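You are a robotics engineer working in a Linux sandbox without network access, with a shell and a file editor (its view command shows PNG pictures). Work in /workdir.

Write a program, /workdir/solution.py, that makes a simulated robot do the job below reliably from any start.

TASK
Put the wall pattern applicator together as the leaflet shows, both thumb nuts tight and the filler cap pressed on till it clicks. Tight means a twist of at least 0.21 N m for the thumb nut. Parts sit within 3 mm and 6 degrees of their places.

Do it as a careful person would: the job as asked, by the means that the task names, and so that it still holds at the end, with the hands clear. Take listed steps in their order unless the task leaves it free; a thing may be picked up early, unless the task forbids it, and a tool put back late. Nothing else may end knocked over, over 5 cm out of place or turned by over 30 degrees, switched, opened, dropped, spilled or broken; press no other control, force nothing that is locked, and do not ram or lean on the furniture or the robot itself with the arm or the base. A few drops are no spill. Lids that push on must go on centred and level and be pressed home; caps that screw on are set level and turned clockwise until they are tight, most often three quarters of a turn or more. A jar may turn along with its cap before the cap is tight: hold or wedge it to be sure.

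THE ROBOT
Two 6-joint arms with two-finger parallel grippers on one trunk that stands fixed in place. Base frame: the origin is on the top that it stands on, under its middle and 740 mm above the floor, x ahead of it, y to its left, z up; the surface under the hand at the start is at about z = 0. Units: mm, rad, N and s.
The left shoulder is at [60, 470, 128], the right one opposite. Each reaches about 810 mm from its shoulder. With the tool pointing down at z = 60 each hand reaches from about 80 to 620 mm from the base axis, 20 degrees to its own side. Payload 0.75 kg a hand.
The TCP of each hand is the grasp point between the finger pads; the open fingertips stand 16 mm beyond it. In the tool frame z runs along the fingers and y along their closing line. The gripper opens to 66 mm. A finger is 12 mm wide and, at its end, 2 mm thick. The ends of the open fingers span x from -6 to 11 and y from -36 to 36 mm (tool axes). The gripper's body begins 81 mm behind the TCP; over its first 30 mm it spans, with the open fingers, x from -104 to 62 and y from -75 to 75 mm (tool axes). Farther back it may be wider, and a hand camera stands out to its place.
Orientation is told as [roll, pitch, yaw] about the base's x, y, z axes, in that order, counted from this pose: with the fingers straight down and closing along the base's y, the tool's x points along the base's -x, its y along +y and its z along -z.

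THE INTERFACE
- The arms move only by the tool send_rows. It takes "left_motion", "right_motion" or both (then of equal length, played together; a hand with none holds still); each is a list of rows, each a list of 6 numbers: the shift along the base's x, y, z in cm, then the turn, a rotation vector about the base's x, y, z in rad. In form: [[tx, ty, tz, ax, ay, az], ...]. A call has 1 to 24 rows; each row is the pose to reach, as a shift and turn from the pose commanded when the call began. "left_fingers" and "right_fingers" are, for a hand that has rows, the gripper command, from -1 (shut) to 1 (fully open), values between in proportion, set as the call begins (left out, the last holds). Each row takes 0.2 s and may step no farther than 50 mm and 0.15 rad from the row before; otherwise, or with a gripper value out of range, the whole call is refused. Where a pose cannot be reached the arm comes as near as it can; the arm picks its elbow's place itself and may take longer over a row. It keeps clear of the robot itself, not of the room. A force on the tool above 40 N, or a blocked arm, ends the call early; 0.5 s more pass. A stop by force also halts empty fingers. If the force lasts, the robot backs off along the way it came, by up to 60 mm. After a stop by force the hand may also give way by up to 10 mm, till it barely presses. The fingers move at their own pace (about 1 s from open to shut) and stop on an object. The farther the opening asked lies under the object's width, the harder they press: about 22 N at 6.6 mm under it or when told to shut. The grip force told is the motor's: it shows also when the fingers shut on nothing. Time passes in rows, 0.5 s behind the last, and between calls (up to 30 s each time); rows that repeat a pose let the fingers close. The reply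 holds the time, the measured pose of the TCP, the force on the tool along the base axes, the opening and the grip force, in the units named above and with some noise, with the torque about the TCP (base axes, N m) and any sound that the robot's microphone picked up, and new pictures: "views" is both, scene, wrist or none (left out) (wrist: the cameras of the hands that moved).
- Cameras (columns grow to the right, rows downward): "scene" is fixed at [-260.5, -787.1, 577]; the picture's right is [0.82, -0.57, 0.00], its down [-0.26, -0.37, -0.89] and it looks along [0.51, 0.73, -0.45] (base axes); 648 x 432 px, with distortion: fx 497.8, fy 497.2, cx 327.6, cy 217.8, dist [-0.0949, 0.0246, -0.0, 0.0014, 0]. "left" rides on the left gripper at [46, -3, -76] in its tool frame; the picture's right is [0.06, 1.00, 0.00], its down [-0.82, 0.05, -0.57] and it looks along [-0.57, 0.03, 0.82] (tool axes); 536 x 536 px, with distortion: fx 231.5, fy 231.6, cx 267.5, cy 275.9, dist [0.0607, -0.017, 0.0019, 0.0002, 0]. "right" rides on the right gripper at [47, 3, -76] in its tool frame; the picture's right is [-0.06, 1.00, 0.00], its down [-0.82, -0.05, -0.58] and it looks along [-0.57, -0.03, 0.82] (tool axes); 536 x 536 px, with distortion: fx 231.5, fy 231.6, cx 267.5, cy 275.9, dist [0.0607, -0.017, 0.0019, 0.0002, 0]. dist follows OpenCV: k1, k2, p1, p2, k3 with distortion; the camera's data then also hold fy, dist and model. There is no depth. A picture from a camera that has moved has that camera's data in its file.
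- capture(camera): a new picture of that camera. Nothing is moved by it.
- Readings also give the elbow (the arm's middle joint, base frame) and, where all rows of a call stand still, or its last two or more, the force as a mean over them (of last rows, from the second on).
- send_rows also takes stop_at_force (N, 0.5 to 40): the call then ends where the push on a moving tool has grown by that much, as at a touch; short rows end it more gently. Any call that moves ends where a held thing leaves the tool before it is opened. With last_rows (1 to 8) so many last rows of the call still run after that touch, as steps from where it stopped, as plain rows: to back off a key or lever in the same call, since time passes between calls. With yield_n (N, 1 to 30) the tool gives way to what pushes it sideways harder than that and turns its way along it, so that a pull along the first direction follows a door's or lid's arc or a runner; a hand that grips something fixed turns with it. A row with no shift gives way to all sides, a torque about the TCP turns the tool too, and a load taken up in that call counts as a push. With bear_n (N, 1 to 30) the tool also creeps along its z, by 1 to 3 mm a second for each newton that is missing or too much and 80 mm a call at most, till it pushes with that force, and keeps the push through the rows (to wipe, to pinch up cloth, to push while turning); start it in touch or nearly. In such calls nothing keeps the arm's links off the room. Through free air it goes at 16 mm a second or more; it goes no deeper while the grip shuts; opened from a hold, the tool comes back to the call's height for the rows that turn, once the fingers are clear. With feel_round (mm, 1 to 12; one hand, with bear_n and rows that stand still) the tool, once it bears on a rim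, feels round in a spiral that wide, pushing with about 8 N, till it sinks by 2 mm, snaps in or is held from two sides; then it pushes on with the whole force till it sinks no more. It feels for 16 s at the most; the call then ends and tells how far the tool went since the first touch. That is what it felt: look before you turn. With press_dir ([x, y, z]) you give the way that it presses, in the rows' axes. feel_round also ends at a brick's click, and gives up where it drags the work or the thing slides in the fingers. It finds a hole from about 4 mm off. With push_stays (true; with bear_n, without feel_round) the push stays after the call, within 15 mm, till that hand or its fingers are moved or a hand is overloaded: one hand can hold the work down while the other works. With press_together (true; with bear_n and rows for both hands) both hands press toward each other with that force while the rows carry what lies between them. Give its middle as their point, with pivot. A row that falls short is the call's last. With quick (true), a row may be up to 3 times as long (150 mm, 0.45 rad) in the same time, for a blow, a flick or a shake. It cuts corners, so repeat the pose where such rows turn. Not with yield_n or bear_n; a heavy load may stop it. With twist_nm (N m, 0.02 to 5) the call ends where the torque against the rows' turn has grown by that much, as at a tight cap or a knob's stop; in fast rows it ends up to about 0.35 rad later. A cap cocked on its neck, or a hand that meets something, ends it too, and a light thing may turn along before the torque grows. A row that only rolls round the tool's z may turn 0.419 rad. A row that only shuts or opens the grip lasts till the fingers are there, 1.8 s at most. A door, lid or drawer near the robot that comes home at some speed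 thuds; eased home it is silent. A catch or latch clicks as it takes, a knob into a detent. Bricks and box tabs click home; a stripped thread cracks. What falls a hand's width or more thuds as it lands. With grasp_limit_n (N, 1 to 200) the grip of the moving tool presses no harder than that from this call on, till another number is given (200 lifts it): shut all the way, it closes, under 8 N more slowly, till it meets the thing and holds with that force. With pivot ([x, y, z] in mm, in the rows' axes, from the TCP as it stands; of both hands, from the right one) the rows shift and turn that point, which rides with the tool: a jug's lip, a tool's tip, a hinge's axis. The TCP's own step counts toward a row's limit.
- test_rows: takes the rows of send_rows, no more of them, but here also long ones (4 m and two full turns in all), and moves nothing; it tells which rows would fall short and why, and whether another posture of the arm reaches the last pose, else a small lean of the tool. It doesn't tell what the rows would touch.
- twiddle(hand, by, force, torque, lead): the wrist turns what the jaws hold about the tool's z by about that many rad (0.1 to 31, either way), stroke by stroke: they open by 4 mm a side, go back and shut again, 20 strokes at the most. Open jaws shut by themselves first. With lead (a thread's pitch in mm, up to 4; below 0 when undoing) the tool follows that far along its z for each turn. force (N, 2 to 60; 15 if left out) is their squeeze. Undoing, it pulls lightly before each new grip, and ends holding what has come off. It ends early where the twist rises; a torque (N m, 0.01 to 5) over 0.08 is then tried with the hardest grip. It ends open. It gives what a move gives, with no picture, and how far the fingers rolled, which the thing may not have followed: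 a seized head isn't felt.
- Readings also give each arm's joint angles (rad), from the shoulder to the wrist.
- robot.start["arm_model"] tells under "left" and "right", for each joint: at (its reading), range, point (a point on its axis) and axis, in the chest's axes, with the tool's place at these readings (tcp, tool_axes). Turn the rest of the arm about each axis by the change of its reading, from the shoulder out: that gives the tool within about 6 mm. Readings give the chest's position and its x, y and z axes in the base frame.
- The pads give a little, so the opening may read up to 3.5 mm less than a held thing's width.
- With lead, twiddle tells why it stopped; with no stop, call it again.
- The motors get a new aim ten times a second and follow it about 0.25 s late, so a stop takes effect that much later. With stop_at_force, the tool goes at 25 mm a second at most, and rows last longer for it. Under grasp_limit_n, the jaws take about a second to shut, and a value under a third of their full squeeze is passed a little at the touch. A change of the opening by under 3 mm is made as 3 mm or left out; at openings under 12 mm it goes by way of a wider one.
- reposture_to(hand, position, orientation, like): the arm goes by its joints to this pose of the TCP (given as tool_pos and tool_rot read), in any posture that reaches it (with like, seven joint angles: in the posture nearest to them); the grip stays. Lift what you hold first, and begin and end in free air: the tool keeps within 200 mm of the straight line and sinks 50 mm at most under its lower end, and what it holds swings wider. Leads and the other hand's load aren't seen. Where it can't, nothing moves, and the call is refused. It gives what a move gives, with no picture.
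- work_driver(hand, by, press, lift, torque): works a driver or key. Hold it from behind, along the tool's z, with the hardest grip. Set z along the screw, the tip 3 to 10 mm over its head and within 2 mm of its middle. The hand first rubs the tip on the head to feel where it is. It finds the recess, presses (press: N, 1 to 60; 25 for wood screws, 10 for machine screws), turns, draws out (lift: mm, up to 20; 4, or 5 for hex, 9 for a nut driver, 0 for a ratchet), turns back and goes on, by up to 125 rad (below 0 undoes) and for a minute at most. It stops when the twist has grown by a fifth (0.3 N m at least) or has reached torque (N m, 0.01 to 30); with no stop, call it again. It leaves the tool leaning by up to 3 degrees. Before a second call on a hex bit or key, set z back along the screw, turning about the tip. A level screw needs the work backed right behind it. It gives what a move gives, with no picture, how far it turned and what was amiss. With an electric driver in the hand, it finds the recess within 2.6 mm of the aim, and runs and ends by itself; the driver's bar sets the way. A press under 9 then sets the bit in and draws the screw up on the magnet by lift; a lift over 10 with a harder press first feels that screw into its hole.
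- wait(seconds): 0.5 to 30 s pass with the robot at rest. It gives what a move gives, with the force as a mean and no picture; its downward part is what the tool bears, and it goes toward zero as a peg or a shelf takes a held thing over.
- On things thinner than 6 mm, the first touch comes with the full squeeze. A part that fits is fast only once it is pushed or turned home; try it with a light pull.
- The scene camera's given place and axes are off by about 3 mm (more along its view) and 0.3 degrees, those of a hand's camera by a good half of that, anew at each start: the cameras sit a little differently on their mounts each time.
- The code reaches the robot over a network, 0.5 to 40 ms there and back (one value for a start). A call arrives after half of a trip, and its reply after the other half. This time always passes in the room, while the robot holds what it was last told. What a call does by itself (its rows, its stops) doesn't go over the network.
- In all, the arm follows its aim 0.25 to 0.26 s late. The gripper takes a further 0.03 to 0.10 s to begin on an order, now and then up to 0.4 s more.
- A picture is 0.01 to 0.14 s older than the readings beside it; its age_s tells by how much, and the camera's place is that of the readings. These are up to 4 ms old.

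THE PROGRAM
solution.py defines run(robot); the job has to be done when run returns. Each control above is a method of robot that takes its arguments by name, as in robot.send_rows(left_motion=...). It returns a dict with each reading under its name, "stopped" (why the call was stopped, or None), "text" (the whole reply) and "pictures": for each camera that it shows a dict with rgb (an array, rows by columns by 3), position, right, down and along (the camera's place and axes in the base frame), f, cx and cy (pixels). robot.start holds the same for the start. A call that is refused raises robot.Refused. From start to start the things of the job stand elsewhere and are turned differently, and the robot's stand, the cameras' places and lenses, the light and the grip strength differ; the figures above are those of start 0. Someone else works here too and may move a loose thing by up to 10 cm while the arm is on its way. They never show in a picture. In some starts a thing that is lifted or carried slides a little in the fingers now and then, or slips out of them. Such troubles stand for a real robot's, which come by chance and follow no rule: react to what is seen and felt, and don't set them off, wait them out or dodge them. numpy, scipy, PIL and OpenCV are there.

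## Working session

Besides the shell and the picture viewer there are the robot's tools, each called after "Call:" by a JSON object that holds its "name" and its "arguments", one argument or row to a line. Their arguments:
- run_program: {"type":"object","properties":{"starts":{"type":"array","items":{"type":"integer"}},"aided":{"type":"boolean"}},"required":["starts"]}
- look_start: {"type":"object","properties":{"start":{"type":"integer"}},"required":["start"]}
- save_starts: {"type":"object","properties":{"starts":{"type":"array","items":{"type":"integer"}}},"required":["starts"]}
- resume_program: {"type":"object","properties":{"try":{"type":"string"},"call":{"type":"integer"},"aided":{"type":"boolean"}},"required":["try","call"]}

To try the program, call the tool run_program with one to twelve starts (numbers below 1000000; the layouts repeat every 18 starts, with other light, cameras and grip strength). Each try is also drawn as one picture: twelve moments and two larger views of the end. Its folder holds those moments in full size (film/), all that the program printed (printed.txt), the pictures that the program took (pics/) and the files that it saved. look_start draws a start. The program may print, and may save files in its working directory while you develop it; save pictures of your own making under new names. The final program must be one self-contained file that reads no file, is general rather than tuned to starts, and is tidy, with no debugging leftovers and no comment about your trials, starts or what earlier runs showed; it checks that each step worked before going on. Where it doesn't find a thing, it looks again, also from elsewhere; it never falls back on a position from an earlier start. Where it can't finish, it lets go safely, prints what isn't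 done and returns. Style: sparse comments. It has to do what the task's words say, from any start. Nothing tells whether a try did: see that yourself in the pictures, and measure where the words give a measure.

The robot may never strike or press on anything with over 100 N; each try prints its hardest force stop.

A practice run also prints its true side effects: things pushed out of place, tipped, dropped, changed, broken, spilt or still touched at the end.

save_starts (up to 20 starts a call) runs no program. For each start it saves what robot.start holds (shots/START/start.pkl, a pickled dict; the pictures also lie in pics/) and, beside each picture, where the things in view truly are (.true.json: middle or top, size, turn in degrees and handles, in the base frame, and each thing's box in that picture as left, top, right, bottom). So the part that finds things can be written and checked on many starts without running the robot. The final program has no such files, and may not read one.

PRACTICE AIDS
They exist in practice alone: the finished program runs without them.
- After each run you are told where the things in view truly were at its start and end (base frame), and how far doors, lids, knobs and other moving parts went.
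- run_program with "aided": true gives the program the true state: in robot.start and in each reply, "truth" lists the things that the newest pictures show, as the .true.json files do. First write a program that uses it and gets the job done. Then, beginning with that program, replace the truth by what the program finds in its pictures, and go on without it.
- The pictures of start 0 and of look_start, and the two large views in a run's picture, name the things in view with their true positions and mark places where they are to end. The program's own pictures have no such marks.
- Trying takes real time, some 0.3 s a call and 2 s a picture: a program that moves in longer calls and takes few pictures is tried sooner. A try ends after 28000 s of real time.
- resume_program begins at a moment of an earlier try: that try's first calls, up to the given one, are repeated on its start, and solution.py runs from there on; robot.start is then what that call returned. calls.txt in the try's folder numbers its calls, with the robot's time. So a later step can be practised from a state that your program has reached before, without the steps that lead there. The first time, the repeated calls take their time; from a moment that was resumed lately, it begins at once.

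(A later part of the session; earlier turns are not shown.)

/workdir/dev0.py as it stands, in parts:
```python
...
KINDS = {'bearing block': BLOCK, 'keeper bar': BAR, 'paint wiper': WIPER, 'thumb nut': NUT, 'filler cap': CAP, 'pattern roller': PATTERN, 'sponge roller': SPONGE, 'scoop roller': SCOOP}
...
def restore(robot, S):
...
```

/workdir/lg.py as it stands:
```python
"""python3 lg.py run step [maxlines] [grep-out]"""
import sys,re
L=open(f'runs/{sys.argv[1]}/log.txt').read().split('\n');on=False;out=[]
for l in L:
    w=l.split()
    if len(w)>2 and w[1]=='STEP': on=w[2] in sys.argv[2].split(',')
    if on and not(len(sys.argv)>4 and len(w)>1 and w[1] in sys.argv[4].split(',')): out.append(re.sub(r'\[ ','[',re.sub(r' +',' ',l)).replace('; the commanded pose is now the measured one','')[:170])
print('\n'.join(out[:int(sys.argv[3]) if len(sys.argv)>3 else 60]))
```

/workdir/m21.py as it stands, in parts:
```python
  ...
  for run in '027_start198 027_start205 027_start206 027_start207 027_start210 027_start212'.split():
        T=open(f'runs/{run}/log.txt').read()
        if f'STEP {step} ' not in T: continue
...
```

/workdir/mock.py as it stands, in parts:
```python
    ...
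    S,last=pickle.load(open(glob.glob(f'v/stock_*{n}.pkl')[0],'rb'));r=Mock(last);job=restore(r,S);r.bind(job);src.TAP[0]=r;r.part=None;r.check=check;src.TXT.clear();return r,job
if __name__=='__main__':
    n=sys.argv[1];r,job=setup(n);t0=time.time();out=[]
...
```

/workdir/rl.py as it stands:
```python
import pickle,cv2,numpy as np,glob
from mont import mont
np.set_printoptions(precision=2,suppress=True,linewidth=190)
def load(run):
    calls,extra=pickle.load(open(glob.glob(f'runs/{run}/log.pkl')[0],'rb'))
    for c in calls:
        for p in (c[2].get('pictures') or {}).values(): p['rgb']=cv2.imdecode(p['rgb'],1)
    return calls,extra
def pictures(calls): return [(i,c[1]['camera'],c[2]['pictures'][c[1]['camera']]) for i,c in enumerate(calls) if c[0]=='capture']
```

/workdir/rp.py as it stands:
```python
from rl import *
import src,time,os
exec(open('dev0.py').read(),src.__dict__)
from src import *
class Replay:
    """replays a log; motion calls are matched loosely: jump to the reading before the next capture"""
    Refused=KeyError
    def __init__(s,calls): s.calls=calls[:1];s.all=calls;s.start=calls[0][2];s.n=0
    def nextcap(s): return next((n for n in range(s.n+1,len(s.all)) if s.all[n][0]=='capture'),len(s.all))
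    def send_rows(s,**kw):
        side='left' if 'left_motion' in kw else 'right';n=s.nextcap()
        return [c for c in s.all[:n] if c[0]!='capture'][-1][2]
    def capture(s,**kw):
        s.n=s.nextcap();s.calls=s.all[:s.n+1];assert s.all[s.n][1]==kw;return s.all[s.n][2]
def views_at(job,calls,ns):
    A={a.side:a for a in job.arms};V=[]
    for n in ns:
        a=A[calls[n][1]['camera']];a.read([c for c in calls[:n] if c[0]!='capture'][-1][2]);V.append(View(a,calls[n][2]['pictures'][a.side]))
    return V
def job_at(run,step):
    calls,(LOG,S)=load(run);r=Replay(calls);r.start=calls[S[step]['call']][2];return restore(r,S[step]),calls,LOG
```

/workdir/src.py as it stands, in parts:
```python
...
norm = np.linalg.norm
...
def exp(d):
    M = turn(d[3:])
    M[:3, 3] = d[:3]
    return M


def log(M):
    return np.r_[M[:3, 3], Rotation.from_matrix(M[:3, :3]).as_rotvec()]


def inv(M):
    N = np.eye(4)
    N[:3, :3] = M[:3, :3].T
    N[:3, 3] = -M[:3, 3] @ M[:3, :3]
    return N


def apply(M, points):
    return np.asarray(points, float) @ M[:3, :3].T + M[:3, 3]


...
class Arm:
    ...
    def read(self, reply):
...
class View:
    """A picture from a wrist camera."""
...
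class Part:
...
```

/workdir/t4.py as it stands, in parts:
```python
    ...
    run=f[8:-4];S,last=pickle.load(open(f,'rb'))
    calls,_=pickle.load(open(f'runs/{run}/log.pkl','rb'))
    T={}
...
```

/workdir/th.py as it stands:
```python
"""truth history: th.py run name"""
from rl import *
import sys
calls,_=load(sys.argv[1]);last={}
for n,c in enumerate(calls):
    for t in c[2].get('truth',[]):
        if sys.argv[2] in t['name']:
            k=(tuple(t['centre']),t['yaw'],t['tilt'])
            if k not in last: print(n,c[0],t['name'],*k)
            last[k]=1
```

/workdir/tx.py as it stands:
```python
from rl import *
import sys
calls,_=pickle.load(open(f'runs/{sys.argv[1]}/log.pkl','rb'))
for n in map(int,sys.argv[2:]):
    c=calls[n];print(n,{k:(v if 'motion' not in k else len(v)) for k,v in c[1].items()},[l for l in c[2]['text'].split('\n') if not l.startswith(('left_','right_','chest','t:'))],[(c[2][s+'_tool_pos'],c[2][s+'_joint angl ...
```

```bash
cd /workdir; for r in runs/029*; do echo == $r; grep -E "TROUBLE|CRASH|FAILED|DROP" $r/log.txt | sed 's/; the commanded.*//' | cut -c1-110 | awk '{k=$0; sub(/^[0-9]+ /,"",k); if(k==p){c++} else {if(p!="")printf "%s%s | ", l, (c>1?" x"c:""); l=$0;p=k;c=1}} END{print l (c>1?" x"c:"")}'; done
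```

```text
== runs/029_start234
112 DROPS set() | 243 TROUBLE bearing block it is not where it was
== runs/029_start235
85 DROPS {0, 2, 10, 12} | 87 DROP bearing block [120.    40.    47.75] | 88 TROUBLE bearing block dropped for the test | 275 DROP bearing block [ 80.   100.    62.58] | 276 TROUBLE bearing block dropped for the test | 293 TROUBLE bearing block the arm fell short x7 | 362 FAILED bearing block the arm fell short | 423 TROUBLE bearing block the arm fell short x8 | 508 FAILED bearing block the arm fell short | 622 TROUBLE wiper it slipped out of the fingers | 729 DROP keeper bar [180.   140.    45.27] | 730 TROUBLE keeper bar dropped for the test | 837 TROUBLE thumb nut it slipped out of the fingers | 885 DROP thumb nut [120.     0.    67.36] | 886 TROUBLE thumb nut dropped for the test
== runs/029_start236
86 DROPS set()
== runs/029_start237
113 DROPS set() | 168 TROUBLE bearing block it slipped out of the fingers | 538 TROUBLE wiper it is not all the way down | 648 TROUBLE thumb nut it slipped out of the fingers
== runs/029_start238
85 DROPS {4, 12, 13, 14} | 228 DROP bearing block [120.     0.    63.62] | 229 TROUBLE bearing block dropped for the test | 589 DROP thumb nut [120.    80.    33.98] | 590 TROUBLE thumb nut dropped for the test | 701 DROP thumb nut [ 200.   -100.     57.32] | 702 TROUBLE thumb nut dropped for the test | 830 TROUBLE thumb nut the nut does not get tight | 830 FAILED thumb nut the nut does not get tight | 853 DROP filler cap [160.    40.    31.34] | 854 TROUBLE filler cap dropped for the test | 920 TROUBLE filler cap it is not where it was | 995 TROUBLE filler cap it does not go in x3
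== runs/029_start239
109 DROPS set() | 394 TROUBLE wiper it slipped out of the fingers | 681 TROUBLE filler cap there is no clear way | 683 TROUBLE filler cap there is no room for the hand x7 | 695 FAILED filler cap there is no room for the hand | 697 CRASH Traceback (most recent call last):
== runs/029_start240
110 DROPS {0, 2, 4, 14} | 113 DROP bearing block [120.   -60.    61.98] | 114 TROUBLE bearing block dropped for the test | 175 TROUBLE bearing block the arm fell short | 260 TROUBLE bearing block there is no way to bring it x4 | 565 TROUBLE bearing block the arm fell short x2 | 588 FAILED bearing block the arm fell short | 649 TROUBLE bearing block the arm fell short x3 | 901 DROP bearing block [100.   180.    65.77] | 902 TROUBLE bearing block dropped for the test | 1019 DROP bearing block [  80.   -100.     36.77] | 1020 TROUBLE bearing block dropped for the test | 1220 TROUBLE wiper the grip missed | 1294 TROUBLE wiper it is not at its place | 1319 CRASH Traceback (most recent call last):
== runs/029_start241
85 DROPS {0, 2, 12, 13} | 88 DROP bearing block [120.   120.    43.18] | 89 TROUBLE bearing block dropped for the test | 217 TROUBLE bearing block it is not where it was | 235 DROP bearing block [160.   -40.    53.44] | 236 TROUBLE bearing block dropped for the test | 248 TROUBLE bearing block it is not where it was x4 | 363 TROUBLE bearing block there is no room for the hand x5 | 419 TROUBLE bearing block it is not where it was | 428 TROUBLE bearing block there is no way to hold it | 440 TROUBLE bearing block it is not where it was x2 | 457 FAILED bearing block it is not where it was | 753 TROUBLE thumb nut there is no way to bring it x2 | 850 DROP thumb nut [280.  -40.   62.9] | 851 TROUBLE thumb nut dropped for the test | 949 DROP thumb nut [280.   -40.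    56.55] | 950 TROUBLE thumb nut dropped for the test
== runs/029_start242
113 DROPS {10, 11, 4, 13} | 161 TROUBLE bearing block it is not where it was | 267 TROUBLE bearing block it slipped out of the fingers | 393 DROP bearing block [ 260.   -120.     57.42] | 394 TROUBLE bearing block dropped for the test | 658 DROP keeper bar [160.   120.    62.64] | 659 TROUBLE keeper bar dropped for the test | 716 TROUBLE keeper bar stopped in row 15 (right hand): the arm was blocked (forearm on the robot's body) | 804 TROUBLE thumb nut it slipped out of the fingers x2 | 977 DROP thumb nut [160.   -80.    33.94] | 978 TROUBLE thumb nut dropped for the test
== runs/029_start243
85 DROPS {0, 2, 10, 4} | 87 DROP bearing block [120.   40.   44.9] | 88 TROUBLE bearing block dropped for the test | 247 DROP bearing block [120.   -40.    45.34] | 248 TROUBLE bearing block dropped for the test | 354 DROP bearing block [  80.  -180.    68.5] | 355 TROUBLE bearing block dropped for the test | 369 TROUBLE bearing block there is no way to hold it x2 | 683 DROP keeper bar [  80.   -140.     50.54] | 684 TROUBLE keeper bar dropped for the test | 836 TROUBLE thumb nut it slipped out of the fingers
```

```bash
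cd /workdir && python3 lg.py 029_start239 13,14 100 frame,pick,stroke | cut -c1-200 | tail -32 | head -18; python3 tx.py 029_start239 676 677 678 679 680 681 682 683 | cut -c1-250; python3 lg.py 029_start238 13 100 frame,pick,plan,last,load,slide? | cut -c1-230 | tail -32
```

```text
680 plan filler cap True left [-0.17 -0. -0.98] 0.10 [435.75 30.52 56. ] [0. 0. 1.]
681 TROUBLE filler cap there is no clear way
683 plan filler cap True left [-0.17 -0. -0.98] 0.19 [435.75 30.52 56. ] [0. 0. 1.]
683 TROUBLE filler cap there is no room for the hand
685 plan filler cap True left [-0.17 -0. -0.98] 0.19 [435.75 30.52 56. ] [0. 0. 1.]
685 TROUBLE filler cap there is no room for the hand
687 plan filler cap True right [-0.34 0. -0.94] 1.09 [435.75 30.52 56. ] [0. 0. 1.]
687 TROUBLE filler cap there is no room for the hand
689 plan filler cap True right [-0.34 0. -0.94] 1.09 [435.75 30.52 56. ] [0. 0. 1.]
689 TROUBLE filler cap there is no room for the hand
691 plan filler cap True left [-0.34 -0. -0.94] 0.30 [435.75 30.52 56. ] [0. 0. 1.]
691 TROUBLE filler cap there is no room for the hand
693 plan filler cap True left [-0.5 -0. -0.87] 0.75 [435.75 30.52 56. ] [0. 0. 1.]
693 TROUBLE filler cap there is no room for the hand
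695 plan filler cap True right [-0.34 0. -0.94] 1.09 [435.75 30.52 56. ] [0. 0. 1.]
695 TROUBLE filler cap there is no room for the hand
695 FAILED filler cap there is no room for the hand
697 CRASH Traceback (most recent call last):
676 {'right_motion': 24} ["right joints allow a turn about the tool's z of: [2.967, -2.967]"] [([250.3, -552.7, 297.9], [-0.471, -0.468, 0.0, 1.787, 0.065, 1.829, -0.026])]
677 {'right_motion': 3} ["right joints allow a turn about the tool's z of: [2.967, -2.967]"] [([250.2, -552.6, 297.8], [-0.471, -0.468, 0.0, 1.787, 0.065, 1.829, -0.026])]
678 {'left_motion': 24, 'left_fingers': 1.0} ["left joints allow a turn about the tool's z of: [2.793, -3.142]"] [([356.9, -43.0, 149.4], [1.035, 0.857, 0.0, 0.49, 0.03, 1.621, -0.11])]
679 {'left_motion': 7, 'left_fingers': 1.0} ["left joints allow a turn about the tool's z of: [2.793, -3.142]"] [([323.0, -87.4, 103.3], [1.119, 1.061, 0.0, 0.25, 0.033, 1.653, -0.117])]
680 {'camera': 'left'} ['taken'] []
681 {'left_motion': 1, 'left_fingers': 0.33333333333333326} ["left joints allow a turn about the tool's z of: [2.793, -3.142]"] [([322.9, -87.2, 103.1], [1.121, 1.063, 0.0, 0.244, 0.031, 1.656, -0.117])]
682 {'left_motion': 1} ["left joints allow a turn about the tool's z of: [2.793, -3.142]"] [([322.9, -87.8, 104.2], [1.121, 1.08, 0.0, 0.208, 0.033, 1.674, -0.117])]
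683 {'left_motion': 1, 'left_fingers': 0.5727272727272728} ["left joints allow a turn about the tool's z of: [2.793, -3.142]"] [([323.4, -87.5, 104.4], [1.121, 1.08, 0.0, 0.208, 0.03, 1.674, -0.117])]
685 STEP 13 thumb nut t 1250.00
697 down -0.32 0.50
698 gripped 26.40 33.40 [2.53 0.1 2.73 -0. 0.01 0. ] [-1.9 -1. 2.3]
701 DROP thumb nut [200. -100. 57.32]
702 TROUBLE thumb nut dropped for the test
712 found thumb nut 0.95 [216.85 -72.05 8. ] [-0. -0. -1.] None
733 down 2.15 17.50
734 gripped 26.60 33.80 [-1.15 1.39 -2.32 -0.01 -0.01 0. ] [-4. -5. 18.]
740 aligned [-0.12 0.05 1.46] [0.08 -0.38 -0.28]
741 entered [0.79 0.3 8.78 0.43 -0.77 -0.27] [0.8 1.2 0.5]
742 entered [0.46 -0.02 6.39 0.38 -0.67 -0.27] [0.5 1.7 0. ]
745 stroke 2.60 [0.61 -1.06 7.36] 26.40 False None
750 stroke 7.99 [0.67 -1.21 9.26] 26.80 False None
754 stroke 13.37 [1.33 -0.58 9.43] 26.00 False None
762 stroke 18.75 [0.36 -1.12 6.94] 26.40 False None
766 stroke 24.14 [-0.56 -1.9 4.4 ] 26.40 False None
773 stroke 29.51 [0.45 -0.29 5.36] 26.40 False None
777 stroke 34.90 [-0.11 -0.96 3.7 ] 26.80 False None
781 stroke 40.27 [-0.39 -1.44 3.92] 26.80 False None
788 stroke 45.65 [0.13 -0.14 5.68] 26.20 False None
794 stroke 51.03 [0.59 -0.02 6.26] 26.20 False None
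802 stroke 56.41 [-0.06 -1.36 5.3 ] 26.80 False None
806 stroke 61.79 [-0.72 -1.82 4.52] 26.80 False None
813 stroke 67.16 [-0.18 -0.81 4.99] 26.20 False None
819 stroke 72.54 [0.24 -0.03 6.56] 26.20 False None
823 stroke 77.92 [-0.4 -1.14 5.59] 26.80 False None
827 stroke 83.30 [-0.04 -1.35 5.29] 26.80 False None
830 TROUBLE thumb nut the nut does not get tight
830 FAILED thumb nut the nut does not get tight
```

```bash
cd /workdir && python3 lg.py 029_start238 13 100 frame,stroke | cut -c1-200 | awk '$1>=700' | head -24; python3 th.py 029_start238 nut | awk '$1>=700 && $1<760' | head; python3 lg.py 029_start238 14 100 frame,stroke,aligned,entered,press | cut -c1-170 | awk '$1>=853' | head -40;  python3 th.py 029_start238 cap | awk '$1>=853' | awk '{print $1,$5,$6,$7,$8,$9}' | awk '!s[$6]++'
```

```text
701 DROP thumb nut [200. -100. 57.32]
702 TROUBLE thumb nut dropped for the test
712 found thumb nut 0.95 [216.85 -72.05 8. ] [-0. -0. -1.] None
712 plan thumb nut False right [0.68 -0. -0.73] 5.16 [116. -126.93 14.1 ] [0. 1. 0.]
717 pick thumb nut score 0.82/91 [-0.79 -1.3 21.84 -172.93 29.79 -0.53]
717 last [0.93 0.77] [0.04 0.01 0.12] [216.04 -70.72 -5.83] None
717 plan thumb nut True right [-0.06 0.05 -1. ] 0.01 [282.26 -26.66 80. ] [0. 0. 1.]
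722 pick thumb nut score 0.72/132 [-0.26 -1.48 0.19 -4.61 1.15 19.98]
722 last [0.73 0.78] [0.01 -0.1 0.1 ] [216.33 -72.21 -5.65] None
722 plan thumb nut True right [-0. -0. -1.] 0.00 [282.26 -26.66 80. ] [0. 0. 1.]
733 down 2.15 17.50
734 gripped 26.60 33.80 [-1.15 1.39 -2.32 -0.01 -0.01 0. ] [-4. -5. 18.]
737 slide? thumb nut score 0.70/44 [-0.09 -0.04 0.45 -0. 1.21 -0. ]
737 load thumb nut score 0.70/44 [0.11 -0.04 -0.01 -0.01 0.35 -0. ]
740 aligned [-0.12 0.05 1.46] [0.08 -0.38 -0.28]
741 entered [0.79 0.3 8.78 0.43 -0.77 -0.27] [0.8 1.2 0.5]
742 entered [0.46 -0.02 6.39 0.38 -0.67 -0.27] [0.5 1.7 0. ]
830 TROUBLE thumb nut the nut does not get tight
830 FAILED thumb nut the nut does not get tight
700 send_rows thumb nut (200.0, -100.0, 62.0) -109.0 41
734 send_rows thumb nut (222.0, -72.0, 8.0) 80.0 180
735 send_rows thumb nut (224.0, -72.0, 32.0) 80.0 179
736 send_rows thumb nut (288.0, -28.0, 116.0) 70.0 179
738 send_rows thumb nut (288.0, -27.0, 110.0) 70.0 180
739 send_rows thumb nut (289.0, -28.0, 111.0) 70.0 179
740 send_rows thumb nut (288.0, -28.0, 107.0) 70.0 179
741 send_rows thumb nut (289.0, -27.0, 102.0) 70.0 179
742 send_rows thumb nut (289.0, -28.0, 100.0) 70.0 179
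743 send_rows thumb nut (289.0, -28.0, 97.0) 70.0 179
853 DROP filler cap [160. 40. 31.34]
854 TROUBLE filler cap dropped for the test
863 found filler cap 1.06 [190.46 28.06 8.03] [-0. 0. -1.] filler cap [198.0, 28.0, 8.0] yaw -120.0 tilt 180
863 plan filler cap False right [0. -0. -1.] 2.28 [120. -120. 16.] [0. 0. -1.]
870 pick filler cap score 0.90/210 [0.07 -0.09 0.06 -0.03 0.05 6.42]
870 last [0.96 0.97] [-0.25 -0.11 0.42] [190.54 28.18 15.97] filler cap [198.0, 28.0, 8.0] yaw -120.0 tilt 180
870 plan filler cap False right [-0. -0. -1.] 1.97 [120. -120. 16.] [0. 0. -1.]
877 down 0.38 1.40
878 gripped 26.80 32.30 [0.74 -0.83 0.9 0. 0. 0. ] [-0.9 -1.5 3. ]
882 slide? filler cap score 0.77/81 [-0.08 -0.1 -0.16 0.01 -0.6 -0. ]
882 load filler cap score 0.78/81 [-0.07 -0.1 -0.18 -0. -0.3 -0. ]
887 put 0.41 [-2. -1.7 11.6]
890 plan filler cap False right [0.68 0. -0.73] 4.97 [160. -128. 14.1] [0. 1. 0.]
895 pick filler cap score 0.95/120 [0.35 -0.35 -0.8 0.04 -0.01 0. ]
895 last [1. 0.95] [0.05 0.06 0.24] [120.26 -119.72 16.8 ] filler cap [128.0, -120.0, 8.0] yaw -3.0 tilt 180
895 plan filler cap False right [0.68 -0. -0.73] 4.52 [160. -128. 14.1] [0. 1. 0.]
902 down 0.79 0.80
903 gripped 26.40 32.90 [-0.62 -0.57 -0.82 -0. 0. 0. ] [-0.5 -1.9 2.6]
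907 slide? filler cap score 0.67/89 [0.39 -0.02 -0.64 -0. 0.05 -0.03]
907 load filler cap score 0.63/89 [0. -0.03 -0.4 -0.01 0.19 -0.01]
912 put 0.87 [0.4 -3.9 9.3]
915 plan filler cap True right [0.66 -0.26 -0.71] 1.46 [428.24 30.4 56. ] [0. 0. 1.]
920 pick filler cap score 0.72/50 [-0.85 -12.8 -1.33 1.79 -0.55 0.02]
920 last [0. 0.68] [-0.01 0.01 0.01] [160.98 -127.32 1.3 ] filler cap [168.0, -116.0, 14.0] yaw 11.0 tilt 97
920 TROUBLE filler cap it is not where it was
929 found filler cap 0.86 [160.36 -115.93 14.1 ] [-0. 1. 0.] filler cap [168.0, -116.0, 14.0] yaw 11.0 tilt 97
929 plan filler cap True right [0.66 -0.26 -0.71] 1.46 [428.24 30.4 56. ] [0. 0. 1.]
935 pick filler cap score 0.83/89 [0.46 0.76 0.58 -4.75 -1.51 -0.07]
935 last [0.87 0.76] [-0.03 0.07 0.05] [160.66 -108.5 14.83] filler cap [168.0, -116.0, 14.0] yaw 11.0 tilt 97
935 plan filler cap True right [0.59 -0.26 -0.76] 1.46 [428.24 30.4 56. ] [0. 0. 1.]
942 down 0.27 1.62
943 gripped 26.80 33.40 [0.27 0.9 0.83 0. 0.01 0. ] [0.3 -0.3 3.1]
947 slide? filler cap score 0.94/34 [2. -0.05 -0.49 0.02 -2.42 -0.01]
947 load filler cap score 0.94/34 [2. -0.05 -0.49 0.02 -2.42 -0.01]
961 felt [-3.3 -4.48 8.57 -0.9 1.57 -1.25] [-0.7 0.1 5.1] ['the right tool went since the first touch: [-1.0, 3.0, -0.2]']
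978 load filler cap score 0.97/34 [0.1 -0.06 0.05 0.01 0.39 -0.01]
994 felt [-5.12 -3.09 8.76 -1.17 1.11 -1.03] [-1.9 -1. 5.9] ['the right tool went since the first touch: [-0.2, 2.6, -0.1]']
995 TROUBLE filler cap it does not go in
1003 slide? filler cap score 0.97/34 [-0.39 0.01 -0.76 0. 0.99 -0.02]
1003 load filler cap score 0.97/34 [-0.39 0.01 -0.76 0. 0.99 -0.02]
853 (173.0, 45.0, 37.0) -57.0 52
854 (198.0, 28.0, 8.0) -120.0 180
883 (127.0, -122.0, 14.0) -3.0 179
905 (163.0, -115.0, 122.0) 2.0 92
906 (169.0, -120.0, 32.0) 0.0 90
914 (168.0, -116.0, 14.0) 11.0 97
944 (176.0, -117.0, 38.0) 9.0 98
945 (319.0, -5.0, 144.0) -152.0 121
946 (436.0, 29.0, 86.0) -100.0 178
963 (438.0, 24.0, 73.0) -99.0 177
997 (435.0, 23.0, 92.0) -98.0 176
998 (188.0, -9.0, 265.0) -178.0 156
1001 (183.0, -59.0, 288.0) 81.0 109
1002 (171.0, -117.0, 32.0) 3.0 93
1004 (167.0, -116.0, 22.0) 5.0 94
1024 (359.0, 14.0, 147.0) -68.0 148
1075 (207.0, -64.0, 125.0) -19.0 102
1100 (362.0, 27.0, 142.0) -79.0 151
1148 (168.0, -47.0, 111.0) -1.0 157
1178 (123.0, -172.0, 111.0) 118.0 111
1181 (127.0, -120.0, 20.0) 150.0 91
1204 (335.0, -51.0, 128.0) -99.0 50
1205 (437.0, 32.0, 86.0) -40.0 1
1213 (436.0, 29.0, 71.0) -40.0 2
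1223 (435.0, 30.0, 66.0) -41.0 0
```

```bash
cd /workdir && cat > m30.py <<'E'
import pickle,glob,re,sys,numpy as np
for f in sorted(glob.glob('runs/%s_start*/log.txt'%sys.argv[1])):
    L=open(f).read().split('\n');ev=[l for l in L if 'slipped out' in l and 'TROUBLE' in l]
    if not ev: continue
    calls,_=pickle.load(open(f[:-3]+'pkl','rb'))
    for l in ev:
        n=int(l.split()[0]);name=' '.join(l.split()[2:-6]);nm='paint wiper' if name=='wiper' else name
        s='left' if 'left_motion' in calls[n][1] else 'right';p=np.array(calls[n][2][s+'_tool_pos'])
        g=max(int(x.split()[0]) for x in L if ' gripped ' in x and int(x.split()[0])<=n)
        nx=[x for x in L if x and x.split()[0].isdigit() and int(x.split()[0])>n and x.split()[1] in('last',)][:1]
        print(f[5:17],n,name,'calls after grip',n-g,'tool',p.round(),'|',re.sub(r'.*\] (\w+ \w+ \[.*)',r'\1',nx[0]) if nx else '')
E
python3 m30.py '02[4-9]' 2>&1 | tail -50 | cut -c1-170; python3 sh.py 029_start238 715 717 720 722 918 920 933 935 947 -r 60 -c 5 -s 330 -p
```

```text
024_start0/l 558 thumb nut calls after grip 5 tool [290. 201. 140.] | 
024_start0/l 582 thumb nut calls after grip 2 tool [292. 190. 124.] | 
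024_start0/l 608 thumb nut calls after grip 5 tool [289. 193. 142.] | 
024_start0/l 631 thumb nut calls after grip 2 tool [284. 188. 126.] | 
024_start1/l 600 thumb nut calls after grip 2 tool [282. 143. 123.] | 
024_start1/l 626 thumb nut calls after grip 5 tool [288. 140. 138.] | 
024_start1/l 800 thumb nut calls after grip 2 tool [286. -73. 129.] | 
024_start1/l 843 thumb nut calls after grip 2 tool [279. -77. 128.] | 
024_start1/l 871 in empty_hands calls after grip 5 tool [170. 158. 134.] | 
024_start1/l 893 thumb nut calls after grip 2 tool [287. -58. 132.] | 
024_start16/ 541 in empty_hands calls after grip 4 tool [270. -18. 211.] | 
024_start16/ 867 thumb nut calls after grip 5 tool [290. 294. 122.] | 
024_start16/ 1143 thumb nut calls after grip 2 tool [281.  71. 122.] | 
024_start16/ 1207 in empty_hands calls after grip 4 tool [296. 171. 166.] | 
024_start16/ 1231 thumb nut calls after grip 2 tool [304. 120. 133.] | 
024_start16/ 1261 in empty_hands calls after grip 5 tool [267.  59. 148.] | 
024_start3/l 450 keeper bar calls after grip 2 tool [ 256. -143.  116.] | 
024_start3/l 648 thumb nut calls after grip 2 tool [228. 192. 123.] | 
024_start3/l 674 thumb nut calls after grip 5 tool [233. 187. 131.] | 
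024_start9/l 381 wiper calls after grip 2 tool [ 482. -344.  108.] | 
024_start9/l 802 thumb nut calls after grip 5 tool [246.  46. 142.] | 
024_start9/l 829 thumb nut calls after grip 5 tool [238.  42. 130.] | 
024_start9/l 1024 thumb nut calls after grip 1 tool [ 203. -232.   42.] | 
028_start220 289 pattern roller calls after grip 1 tool [338. 363.  81.] | pattern roller [350.0, 375.0, 40.0] yaw -90.0 tilt 117
028_start221 544 thumb nut calls after grip 1 tool [349. -96.  49.] | thumb nut [349.0, -95.0, 8.0] yaw -44.0 tilt 0
028_start223 283 pattern roller calls after grip 1 tool [291. 418.  80.] | pattern roller [300.0, 424.0, 40.0] yaw -90.0 tilt 117
028_start225 237 bearing block calls after grip 2 tool [ 200. -174.  133.] | bearing block [-14.0, -179.0, 7.0] yaw 60.0 tilt 90
028_start225 429 wiper calls after grip 2 tool [ 474. -330.  125.] | paint wiper [464.0, -326.0, 5.0] yaw 95.0 tilt 81
028_start225 533 keeper bar calls after grip 2 tool [ 368. -479.  126.] | keeper bar [352.0, -512.0, 10.0] yaw 175.0 tilt 90
029_start235 622 wiper calls after grip 2 tool [ 539. -303.  118.] | paint wiper [561.0, -295.0, 5.0] yaw -130.0 tilt 81
029_start235 837 thumb nut calls after grip 1 tool [165.  78.  46.] | thumb nut [159.0, 99.0, 14.0] yaw 18.0 tilt 90
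029_start237 168 bearing block calls after grip 2 tool [118. -83. 124.] | bearing block [125.0, -15.0, 10.0] yaw -179.0 tilt 90
029_start237 648 thumb nut calls after grip 2 tool [ 31. -98. 119.] | thumb nut [28.0, -101.0, 8.0] yaw -86.0 tilt 0
029_start239 394 wiper calls after grip 1 tool [ 466. -215.   83.] | paint wiper [461.0, -210.0, 28.0] yaw -90.0 tilt 4
029_start242 267 bearing block calls after grip 2 tool [ 421. -251.  147.] | bearing block [361.0, -374.0, 7.0] yaw 134.0 tilt 90
029_start242 804 thumb nut calls after grip 2 tool [163. -28. 123.] | thumb nut [156.0, -42.0, 8.0] yaw 130.0 tilt 0
029_start242 830 thumb nut calls after grip 2 tool [179. -19. 131.] | thumb nut [114.0, -33.0, 8.0] yaw 32.0 tilt 180
029_start243 836 thumb nut calls after grip 2 tool [ 251. -408.  115.] | thumb nut [251.0, -411.0, 8.0] yaw -58.0 tilt 0
```

View /workdir/v/a.png

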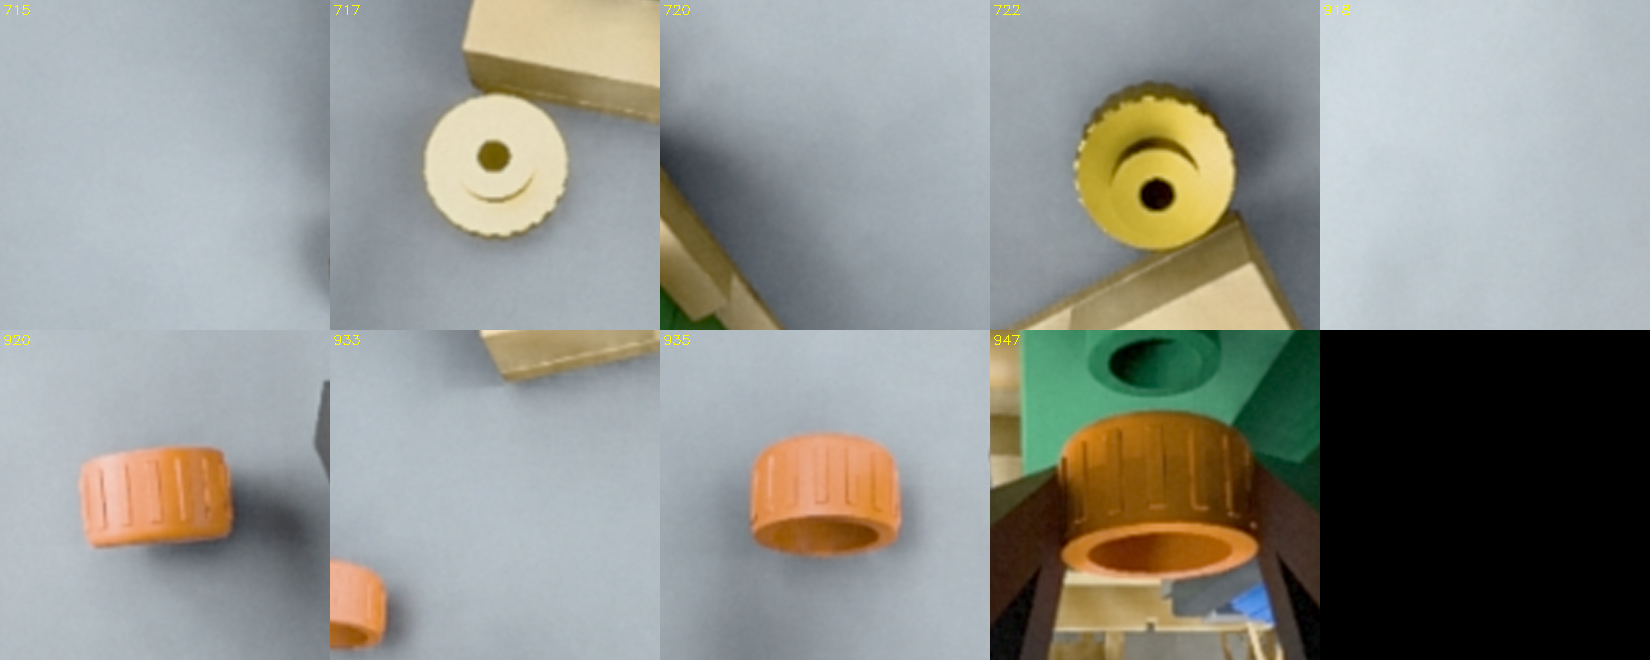

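```bash
cd /workdir && cat > c3.py <<'E'
"""python3 c3.py runs.. -> v/c3_<run>.pkl : all sight events (small parts) ; events(glob) yields (run,n,job,part,views,truth,logged pose)"""
from rp import *
import sys,glob
def events(pat='*'):
    for f in sorted(glob.glob(f'v/c3_{pat}.pkl')):
        for E in pickle.load(open(f,'rb')):
            run,n,S,name,prior,pose,V,truth,start=E
            r=Replay([('start',{},start)]);job=restore(r,S);kind=[k for k in vars(src).values() if isinstance(k,Kind) and k.name==name][0]
            for p in job.parts:
                if p.kind is kind and not p.seated and (p.pose is None or norm(p.middle-apply(pose,kind.shape.middle))<30): p.known=False
            part=Part(kind,prior);views=[]
            for side,reply,pic in V:
                a=[a for a in job.arms if a.side==side][0];a.read(reply);views.append(View(a,{**pic,'rgb':cv2.imdecode(pic['rgb'],1)}))
            yield run,n,job,part,views,truth,pose
if __name__=='__main__':
  for run in sys.argv[1:]:
    calls,(LOG,SN)=pickle.load(open(f'runs/{run}/log.pkl','rb'));L=open(f'runs/{run}/log.txt').read().split('\n');out=[]
    for e in LOG:
        if e[1]!='pick': continue
        n=e[0];S=[s for s in SN.values() if s['call']<n][-1]
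        m=max(int(l.split()[0]) for l in L if ' plan ' in l and int(l.split()[0])<n)
        ns=[k for k in range(m+1,n+1) if calls[k][0]=='capture']
        strip=lambda d:{k:v for k,v in d.items() if k not in('pictures','truth')}
        V=[(e[3],strip([c for c in calls[:k] if c[0]!='capture'][-1][2]),calls[k][2]['pictures'][e[3]]) for k in ns]
        l=[l for l in L if l.startswith(f'{n} pick')][0];d=np.array(l[l.index('[')+1:l.index(']')].split(),float)/[1,1,1,57.3,57.3,57.3]
        prior=e[7]@inv(exp(d));nm='paint wiper' if e[2]=='wiper' else e[2];sh=KINDS[nm].shape;mid=apply(e[7],sh.middle)
        T=[t for k in list(range(n,max(0,n-12),-1))+list(range(n,min(n+14,len(calls)))) for t in calls[k][2].get('truth',[]) if t['name']==nm and norm(t['centre']-mid)<30]
        out.append((run,n,S,e[2],prior,e[7],V,T[0] if T else None,V[0][1]))
    pickle.dump(out,open(f'v/c3_{run}.pkl','wb'))
E
python3 c3.py $(ls runs | grep -E "^02[89]") 2>&1 | tail -5; cat > m31.py <<'E'
from c3 import *
for run,n,job,part,views,T,pose in events():
    if not part.kind.long and (T is None or T['tilt']>10 or pose[2,2]<.9):
        L=open(f'runs/{run}/log.txt').read().split('\n');l=[l for l in L if l.startswith(f'{n} last')][0].split('[')[1 if run>'029' else 0][:12]
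        print(run[9:],n,part.kind.name[-4:],len(views),'prior',part.pose[2,:3].round(1),'got',pose[2,:3].round(1),'bot %.0f'%apply(pose,part.shape.cloud)[:,2].min(),l,T and (T['centre'][2],T['tilt']))
E
python3 m31.py 2>&1 | sed 's/  */ /g; s/\[ /[/g' | tail -130 | cut -c1-110
```

```text
240 185 lock 2 prior [-1. -0. -0.1] got [-1. -0. 0.] bot -1 0.91 0.98] (10.0, 90)
240 190 lock 2 prior [-1. -0. 0.] got [-1. -0. 0.1] bot -2 0.65 0.98] (10.0, 90)
240 195 lock 2 prior [-1. -0. 0.1] got [-1. -0. 0.] bot -2 0.89 0.98] (10.0, 90)
240 200 lock 2 prior [-1. -0. 0.] got [-1. -0. -0.] bot -2 0.77 1. ] (10.0, 90)
240 205 lock 2 prior [-1. -0. -0.] got [-1. 0. 0.] bot -1 0.91 0.98] (10.0, 90)
240 210 lock 2 prior [-1. 0. 0.] got [-1. -0. -0.1] bot -2 0.85 0.99] (10.0, 90)
240 215 lock 2 prior [-1. -0. -0.1] got [-1. -0. 0.] bot -2 0.87 0.97] (10.0, 90)
240 220 lock 2 prior [-1. -0. 0.] got [-1. -0. -0.] bot -2 0.87 0.9 ] (10.0, 90)
240 225 lock 2 prior [-1. -0. -0.] got [-1. -0. 0.] bot -1 0.88 0.98] (10.0, 90)
240 230 lock 2 prior [-1. -0. 0.] got [-1. -0. -0.] bot -2 0.81 0.97] (10.0, 90)
240 235 lock 2 prior [-1. -0. -0.] got [-1. -0. 0.] bot -1 0.83 0.98] (10.0, 90)
240 240 lock 2 prior [-1. -0. 0.] got [-1. -0. -0.] bot -2 0.84 0.98] (10.0, 90)
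240 245 lock 2 prior [-1. -0. -0.] got [-1. -0. 0.] bot -1 0.88 0.98] (10.0, 90)
240 250 lock 2 prior [-1. -0. 0.] got [-1. -0. 0.] bot -1 0.71 0.91] (10.0, 90)
240 255 lock 2 prior [-1. -0. 0.] got [-1. 0.1 0. ] bot -2 0.85 0.97] (10.0, 90)
240 260 lock 2 prior [-1. 0.1 0. ] got [-1. -0. -0.] bot 0 0.9 0.82] (10.0, 90)
240 268 lock 2 prior [-1. -0. -0.] got [-1. -0. 0.] bot -1 0.85 0.98] (10.0, 90)
240 273 lock 2 prior [-1. -0. 0.] got [-1. -0. -0.] bot -1 0.77 0.97] (10.0, 90)
240 278 lock 2 prior [-1. -0. -0.] got [-1. -0. 0.] bot -1 0.86 0.96] (10.0, 90)
240 283 lock 2 prior [-1. -0. 0.] got [-1. -0. -0.] bot -2 0.84 0.99] (10.0, 90)
240 288 lock 2 prior [-1. -0. -0.] got [-1. -0. 0.] bot -1 0.92 0.96] (10.0, 90)
240 293 lock 2 prior [-1. -0. 0.] got [-1. -0. -0.1] bot -2 0.83 0.98] (10.0, 90)
240 298 lock 2 prior [-1. -0. -0.] got [-1. -0. 0.] bot -1 0.87 0.98] (10.0, 90)
240 303 lock 2 prior [-1. -0. 0.] got [-1. -0. 0.] bot -1 0.71 0.91] (10.0, 90)
240 308 lock 2 prior [-1. -0. 0.] got [-1. -0. 0.] bot -2 0.83 0.92] (10.0, 90)
240 313 lock 2 prior [-1. -0. 0.] got [-1. -0. -0.] bot -1 0.69 0.9 ] (10.0, 90)
240 318 lock 2 prior [-1. -0. -0.] got [-1. -0. 0.] bot -2 0.86 0.96] (10.0, 90)
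240 323 lock 2 prior [-1. -0. 0.] got [-1. -0. -0.] bot -0 0.73 0.93] (10.0, 90)
240 328 lock 2 prior [-1. -0. -0.] got [-1. -0. -0.] bot -0 0.89 0.97] (10.0, 90)
240 333 lock 2 prior [-1. -0. -0.] got [-1. -0. -0.] bot -2 0.79 0.99] (10.0, 90)
240 338 lock 2 prior [-1. -0. -0.] got [-1. -0. 0.] bot -2 0.92 0.97] (10.0, 90)
240 343 lock 2 prior [-1. -0. 0.] got [-1. -0. -0.] bot -2 0.84 0.99] (10.0, 90)
240 351 lock 2 prior [-1. -0. -0.] got [-1. -0. -0.] bot -1 0.92 0.98] (10.0, 90)
240 358 lock 2 prior [-1. -0. 0.] got [-1. 0. 0.] bot -0 0.74 0.9 ] (10.0, 90)
240 365 lock 2 prior [-1. 0. 0.] got [-1. -0. 0.] bot -2 0.86 0.96] (10.0, 90)
240 372 lock 2 prior [-1. -0. 0.] got [-1. 0. 0.] bot -0 0.69 0.87] (10.0, 90)
240 379 lock 2 prior [-1. 0. 0.] got [-1. -0. 0.] bot -1 0.86 0.96] (10.0, 90)
240 386 lock 2 prior [-1. -0. 0.] got [-1. 0. -0.1] bot -2 0.85 0.94] (10.0, 90)
240 393 lock 2 prior [-1. -0. -0.] got [-1. -0. 0.] bot -1 0.9 0.98] (10.0, 90)
240 400 lock 2 prior [-1. -0. 0.] got [-1. -0. -0.] bot -0 0.68 0.9 ] (10.0, 90)
240 407 lock 2 prior [-1. 0. -0.] got [-1. -0. 0.] bot -1 0.88 0.94] (10.0, 90)
240 414 lock 2 prior [-1. -0. 0.] got [-1. -0. -0.1] bot -1 0.82 0.93] (10.0, 90)
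240 421 lock 2 prior [-1. -0. -0.1] got [-1. -0. 0.] bot -2 0.88 0.98] (10.0, 90)
240 428 lock 2 prior [-1. -0. 0.] got [-1. 0. -0.] bot -0 0.72 0.9 ] (10.0, 90)
240 435 lock 2 prior [-1. 0. -0.] got [-1. -0. 0.] bot -1 0.87 0.97] (10.0, 90)
240 442 lock 2 prior [-1. -0. 0.] got [-1. 0. -0.1] bot -2 0.8 0.99] (10.0, 90)
240 449 lock 2 prior [-1. -0. -0.] got [-1. 0.1 0. ] bot -2 0.86 0.98] (10.0, 90)
240 456 lock 2 prior [-1. 0.1 0. ] got [-1. 0. -0.] bot -1 0.7 0.8] (10.0, 90)
240 466 lock 2 prior [-1. -0. -0.] got [-1. -0. 0.] bot -2 0.9 0.97] (10.0, 90)
240 471 lock 2 prior [-1. -0. 0.] got [-1. -0. -0.] bot -2 0.73 1. ] (10.0, 90)
240 476 lock 2 prior [-1. -0. -0.] got [-1. -0. -0.] bot -0 0.93 0.98] (10.0, 90)
240 481 lock 2 prior [-1. -0. -0.] got [-1. -0. -0.] bot -2 0.78 0.97] (10.0, 90)
240 486 lock 2 prior [-1. -0. -0.] got [-1. -0. 0.] bot -1 0.9 0.97] (10.0, 90)
240 491 lock 2 prior [-1. -0. 0.] got [-1. -0. -0.] bot -1 0.67 0.93] (10.0, 90)
240 496 lock 2 prior [-1. -0. -0.] got [-1. -0. 0.] bot -1 0.86 0.96] (10.0, 90)
240 501 lock 2 prior [-1. -0. 0.] got [-1. -0. -0.] bot -2 0.76 1. ] (10.0, 90)
240 506 lock 2 prior [-1. -0. -0.] got [-1. -0. 0.] bot -2 0.89 0.96] (10.0, 90)
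240 511 lock 2 prior [-1. -0. 0.] got [-1. -0. -0.] bot -2 0.82 0.95] (10.0, 90)
240 516 lock 2 prior [-1. -0. -0.] got [-1. -0. 0.] bot -1 0.88 0.98] (10.0, 90)
240 521 lock 2 prior [-1. -0. 0.] got [-1. -0. -0.] bot -2 0.89 0.91] (10.0, 90)
240 526 lock 2 prior [-1. -0. -0.] got [-1. -0. 0.] bot -1 0.88 0.98] (10.0, 90)
240 531 lock 2 prior [-1. -0. 0.] got [-1. -0. -0.] bot -2 0.86 0.92] (10.0, 90)
240 536 lock 2 prior [-1. -0. -0.] got [-1. -0. 0.] bot -1 0.82 0.98] (10.0, 90)
240 541 lock 2 prior [-1. -0. 0.] got [-1. -0. -0.] bot -1 0.73 0.93] (10.0, 90)
240 549 lock 2 prior [-1. -0. -0.] got [-1. -0. 0.] bot -1 0.88 0.97] (10.0, 90)
240 556 lock 2 prior [-1. -0. 0.] got [-1. -0. -0.1] bot -1 0.85 0.94] (10.0, 90)
240 563 lock 2 prior [-1. -0. -0.1] got [-1. -0. -0.] bot -2 0.92 0.94] (10.0, 90)
240 575 lock 2 prior [-1. -0. -0.] got [-1. -0. -0.] bot -0 1. 0.98] (10.0, 90)
240 580 lock 2 prior [-1. -0. -0.] got [-1. -0. -0.1] bot -1 0.85 0.85] (10.0, 90)
240 585 lock 2 prior [-1. -0. -0.1] got [-1. -0. -0.] bot -1 0.85 0.96] (10.0, 90)
240 595 lock 2 prior [-1. -0. -0.] got [-1. -0. 0.1] bot -2 0.92 0.97] (10.0, 90)
240 602 lock 2 prior [-1. -0. 0.1] got [-1. -0. -0.] bot -3 0.91 0.94] (10.0, 90)
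240 609 lock 2 prior [-1. -0. -0.] got [-1. -0. -0.1] bot -1 0.81 0.97] (10.0, 90)
240 616 lock 2 prior [-1. -0. -0.1] got [-1. -0. 0.] bot -1 0.92 0.98] (10.0, 90)
240 623 lock 2 prior [-1. -0. 0.] got [-1. -0. -0.] bot -0 0.72 0.86] (10.0, 90)
240 630 lock 2 prior [-1. 0. -0.] got [-1. -0. 0.] bot -1 0.9 0.98] (10.0, 90)
240 637 lock 2 prior [-1. -0. 0.] got [-1. -0. -0.1] bot -1 0.77 0.91] (10.0, 90)
240 644 lock 2 prior [-1. -0. -0.1] got [-1. 0. 0.] bot -2 0.83 0.96] (10.0, 90)
240 659 lock 2 prior [-1. 0. 0.] got [-1. 0. 0.1] bot -2 0.92 0.98] (10.0, 90)
240 666 lock 2 prior [-1. 0. 0.1] got [-1. -0. -0.] bot -3 0.89 1. ] (10.0, 90)
240 673 lock 2 prior [-1. -0. -0.] got [-1. -0. -0.] bot -2 0.88 0.95] (10.0, 90)
240 678 lock 2 prior [-1. -0. -0.1] got [-1. 0. 0.] bot 0 0.88 0.98] (10.0, 90)
240 683 lock 2 prior [-1. 0. -0.] got [-1. -0. -0.1] bot -1 0.79 0.97] (10.0, 90)
240 688 lock 2 prior [-1. -0. -0.1] got [-1. 0. -0.] bot -1 0.87 0.98] (10.0, 90)
240 695 lock 2 prior [-1. 0. -0.] got [0. 0. -1.] bot -4 0.85 0.87] (10.0, 90)
240 702 lock 2 prior [0. 0. -1.] got [-1. -0. -0.1] bot -1 0.75 0.99] (10.0, 90)
240 707 lock 2 prior [-1. -0. -0.1] got [-1. -0. 0.] bot -1 0.91 0.95] (10.0, 90)
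240 717 lock 2 prior [-1. -0. 0.] got [-1. -0. 0.1] bot -1 0.91 0.97] (10.0, 90)
240 730 lock 2 prior [-1. -0. 0.1] got [-1. -0. 0.] bot -1 0.88 0.98] (10.0, 90)
240 737 lock 2 prior [-1. -0. 0.] got [-1. -0. -0.1] bot -1 0.78 0.99] (10.0, 90)
240 744 lock 2 prior [-1. -0. -0.1] got [-1. -0. 0.] bot -1 0.91 0.98] (10.0, 90)
240 751 lock 2 prior [-1. -0. 0.] got [-1. 0. -0.1] bot -1 0.79 0.98] (10.0, 90)
240 758 lock 2 prior [-1. -0. -0.1] got [-1. -0. 0.] bot -2 0.91 0.96] (10.0, 90)
240 765 lock 2 prior [-1. -0. 0.] got [-1. 0. -0.] bot -1 0.72 0.79] (10.0, 90)
240 772 lock 2 prior [-1. -0. -0.] got [-1. -0. -0.] bot -1 0.9 0.97] (10.0, 90)
240 779 lock 2 prior [-1. -0. 0.] got [-1. -0. -0.1] bot -1 0.81 0.92] (10.0, 90)
240 786 lock 2 prior [-1. -0. -0.1] got [-1. 0. 0.] bot -2 0.81 0.95] (10.0, 90)
240 808 lock 2 prior [-1. 0. -0.] got [-1. 0.1 -0.1] bot 2 0.69 0.95] (10.0, 90)
240 918 lock 2 prior [-0. 1. 0.] got [-0. 1. -0.] bot 0 0.73 0.82] (7.0, 90)
240 1035 lock 2 prior [0. 1. 0.] got [-0. 1. 0.] bot -0 0.81 0.74] (7.0, 90)
241 105 lock 2 prior [0. 1. -0.] got [0. 1. 0.] bot -0 0.78 0.62] (7.0, 90)
241 133 lock 2 prior [-0. 1. 0.] got [-0. 1. 0.1] bot -0 0.77 0.84] (7.0, 90)
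241 140 lock 2 prior [-0. 1. 0.1] got [-0. 1. -0.] bot 1 0.87 0.81] (7.0, 90)
241 248 lock 1 prior [-1. 0. 0.] got [-1. -0.1 -0. ] bot -1 0.53] None
241 325 lock 2 prior [-0. 0. 1.] got [-0. 0.3 -1. ] bot 1 0.06 0.11] None
241 335 lock 2 prior [-1. 0. 0.] got [-1. -0.1 -0. ] bot -10 0.29 0.26] None
241 347 lock 1 prior [-1. 0. 0.] got [-1. 0.2 -0.1] bot -6 0.87] (12.0, 90)
241 354 lock 2 prior [-1. 0.2 -0.1] got [-1. 0.2 -0.1] bot 5 0.73 0.35] (12.0, 90)
241 419 lock 1 prior [-0. 0. 1.] got [-1. -0.1 -0.2] bot -1 0.31] None
241 428 lock 2 prior [-0. 1. 0.] got [-1. -0.1 -0. ] bot 2 0.63 0.66] None
241 440 lock 2 prior [-0. -0. -1.] got [-1. -0. -0.3] bot -13 0.91 0.28] None
241 457 lock 2 prior [-0. 0. -1.] got [-1. 0. -0.1] bot 2 0.3 0.15] None
241 964 nut 2 prior [-0. 0. -1.] got [-0. 0. 1.] bot -4 0.97 0.75] None
241 969 nut 2 prior [-0. 0. 1.] got [0. 0. -1.] bot 1 0.7 0.79] None
241 973 nut 2 prior [0. 0. -1.] got [0. 0. -1.] bot 0 0.65 0.65] (8.0, 180)
241 1002 nut 2 prior [-0. 1. 0.] got [-0. 1. 0.] bot 2 0.88 0.91] (14.0, 90)
242 280 lock 2 prior [0. 1. 0.] got [-0. 1. -0.] bot -4 0.75 0.85] (7.0, 90)
242 285 lock 2 prior [-0. 1. -0.] got [0. 1. 0.] bot -2 0.88 0.69] (7.0, 90)
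242 313 lock 2 prior [-0. 1. -0.] got [-0. 1. -0.] bot 1 0.85 0.88] (7.0, 90)
242 320 lock 2 prior [-0. 1. -0.] got [-0. 1. -0.] bot 2 0.69 0.82] (7.0, 90)
242 409 lock 2 prior [0. 1. -0.] got [-0. 1. -0.] bot 1 0.81 0.85] (7.0, 90)
242 843 nut 2 prior [-0. -0. -1.] got [-0. -0. -1.] bot 2 0.7 0.61] (8.0, 180)
242 869 nut 2 prior [-0. 1. -0.] got [-0. 1. 0.] bot 1 0.81 0.78] (14.0, 90)
243 98 lock 2 prior [-0. 1. 0.] got [-0. 1. -0.1] bot -1 0.82 0.95] (7.0, 90)
243 124 lock 2 prior [-0. 1. 0.] got [0. 1. 0.] bot 0 0.72 0.8 ] (7.0, 90)
243 262 lock 2 prior [-1. 0. 0.] got [-1. 0. 0.] bot -0 0.93 0.77] (10.0, 90)
243 369 lock 2 prior [0. 1. -0.] got [0.1 1. -0.1] bot -2 0.65 0.68] (7.0, 90)
243 380 lock 2 prior [0. 1. 0.] got [-0. 1. -0.1] bot -1 0.7 0.85] (7.0, 90)
243 394 lock 2 prior [0. 1. 0.] got [0. 1. 0.] bot 1 0.83 0.85] (7.0, 90)
243 416 lock 2 prior [-0. 1. -0.] got [0. 1. 0.] bot 0 0.75 0.75] (7.0, 90)
```

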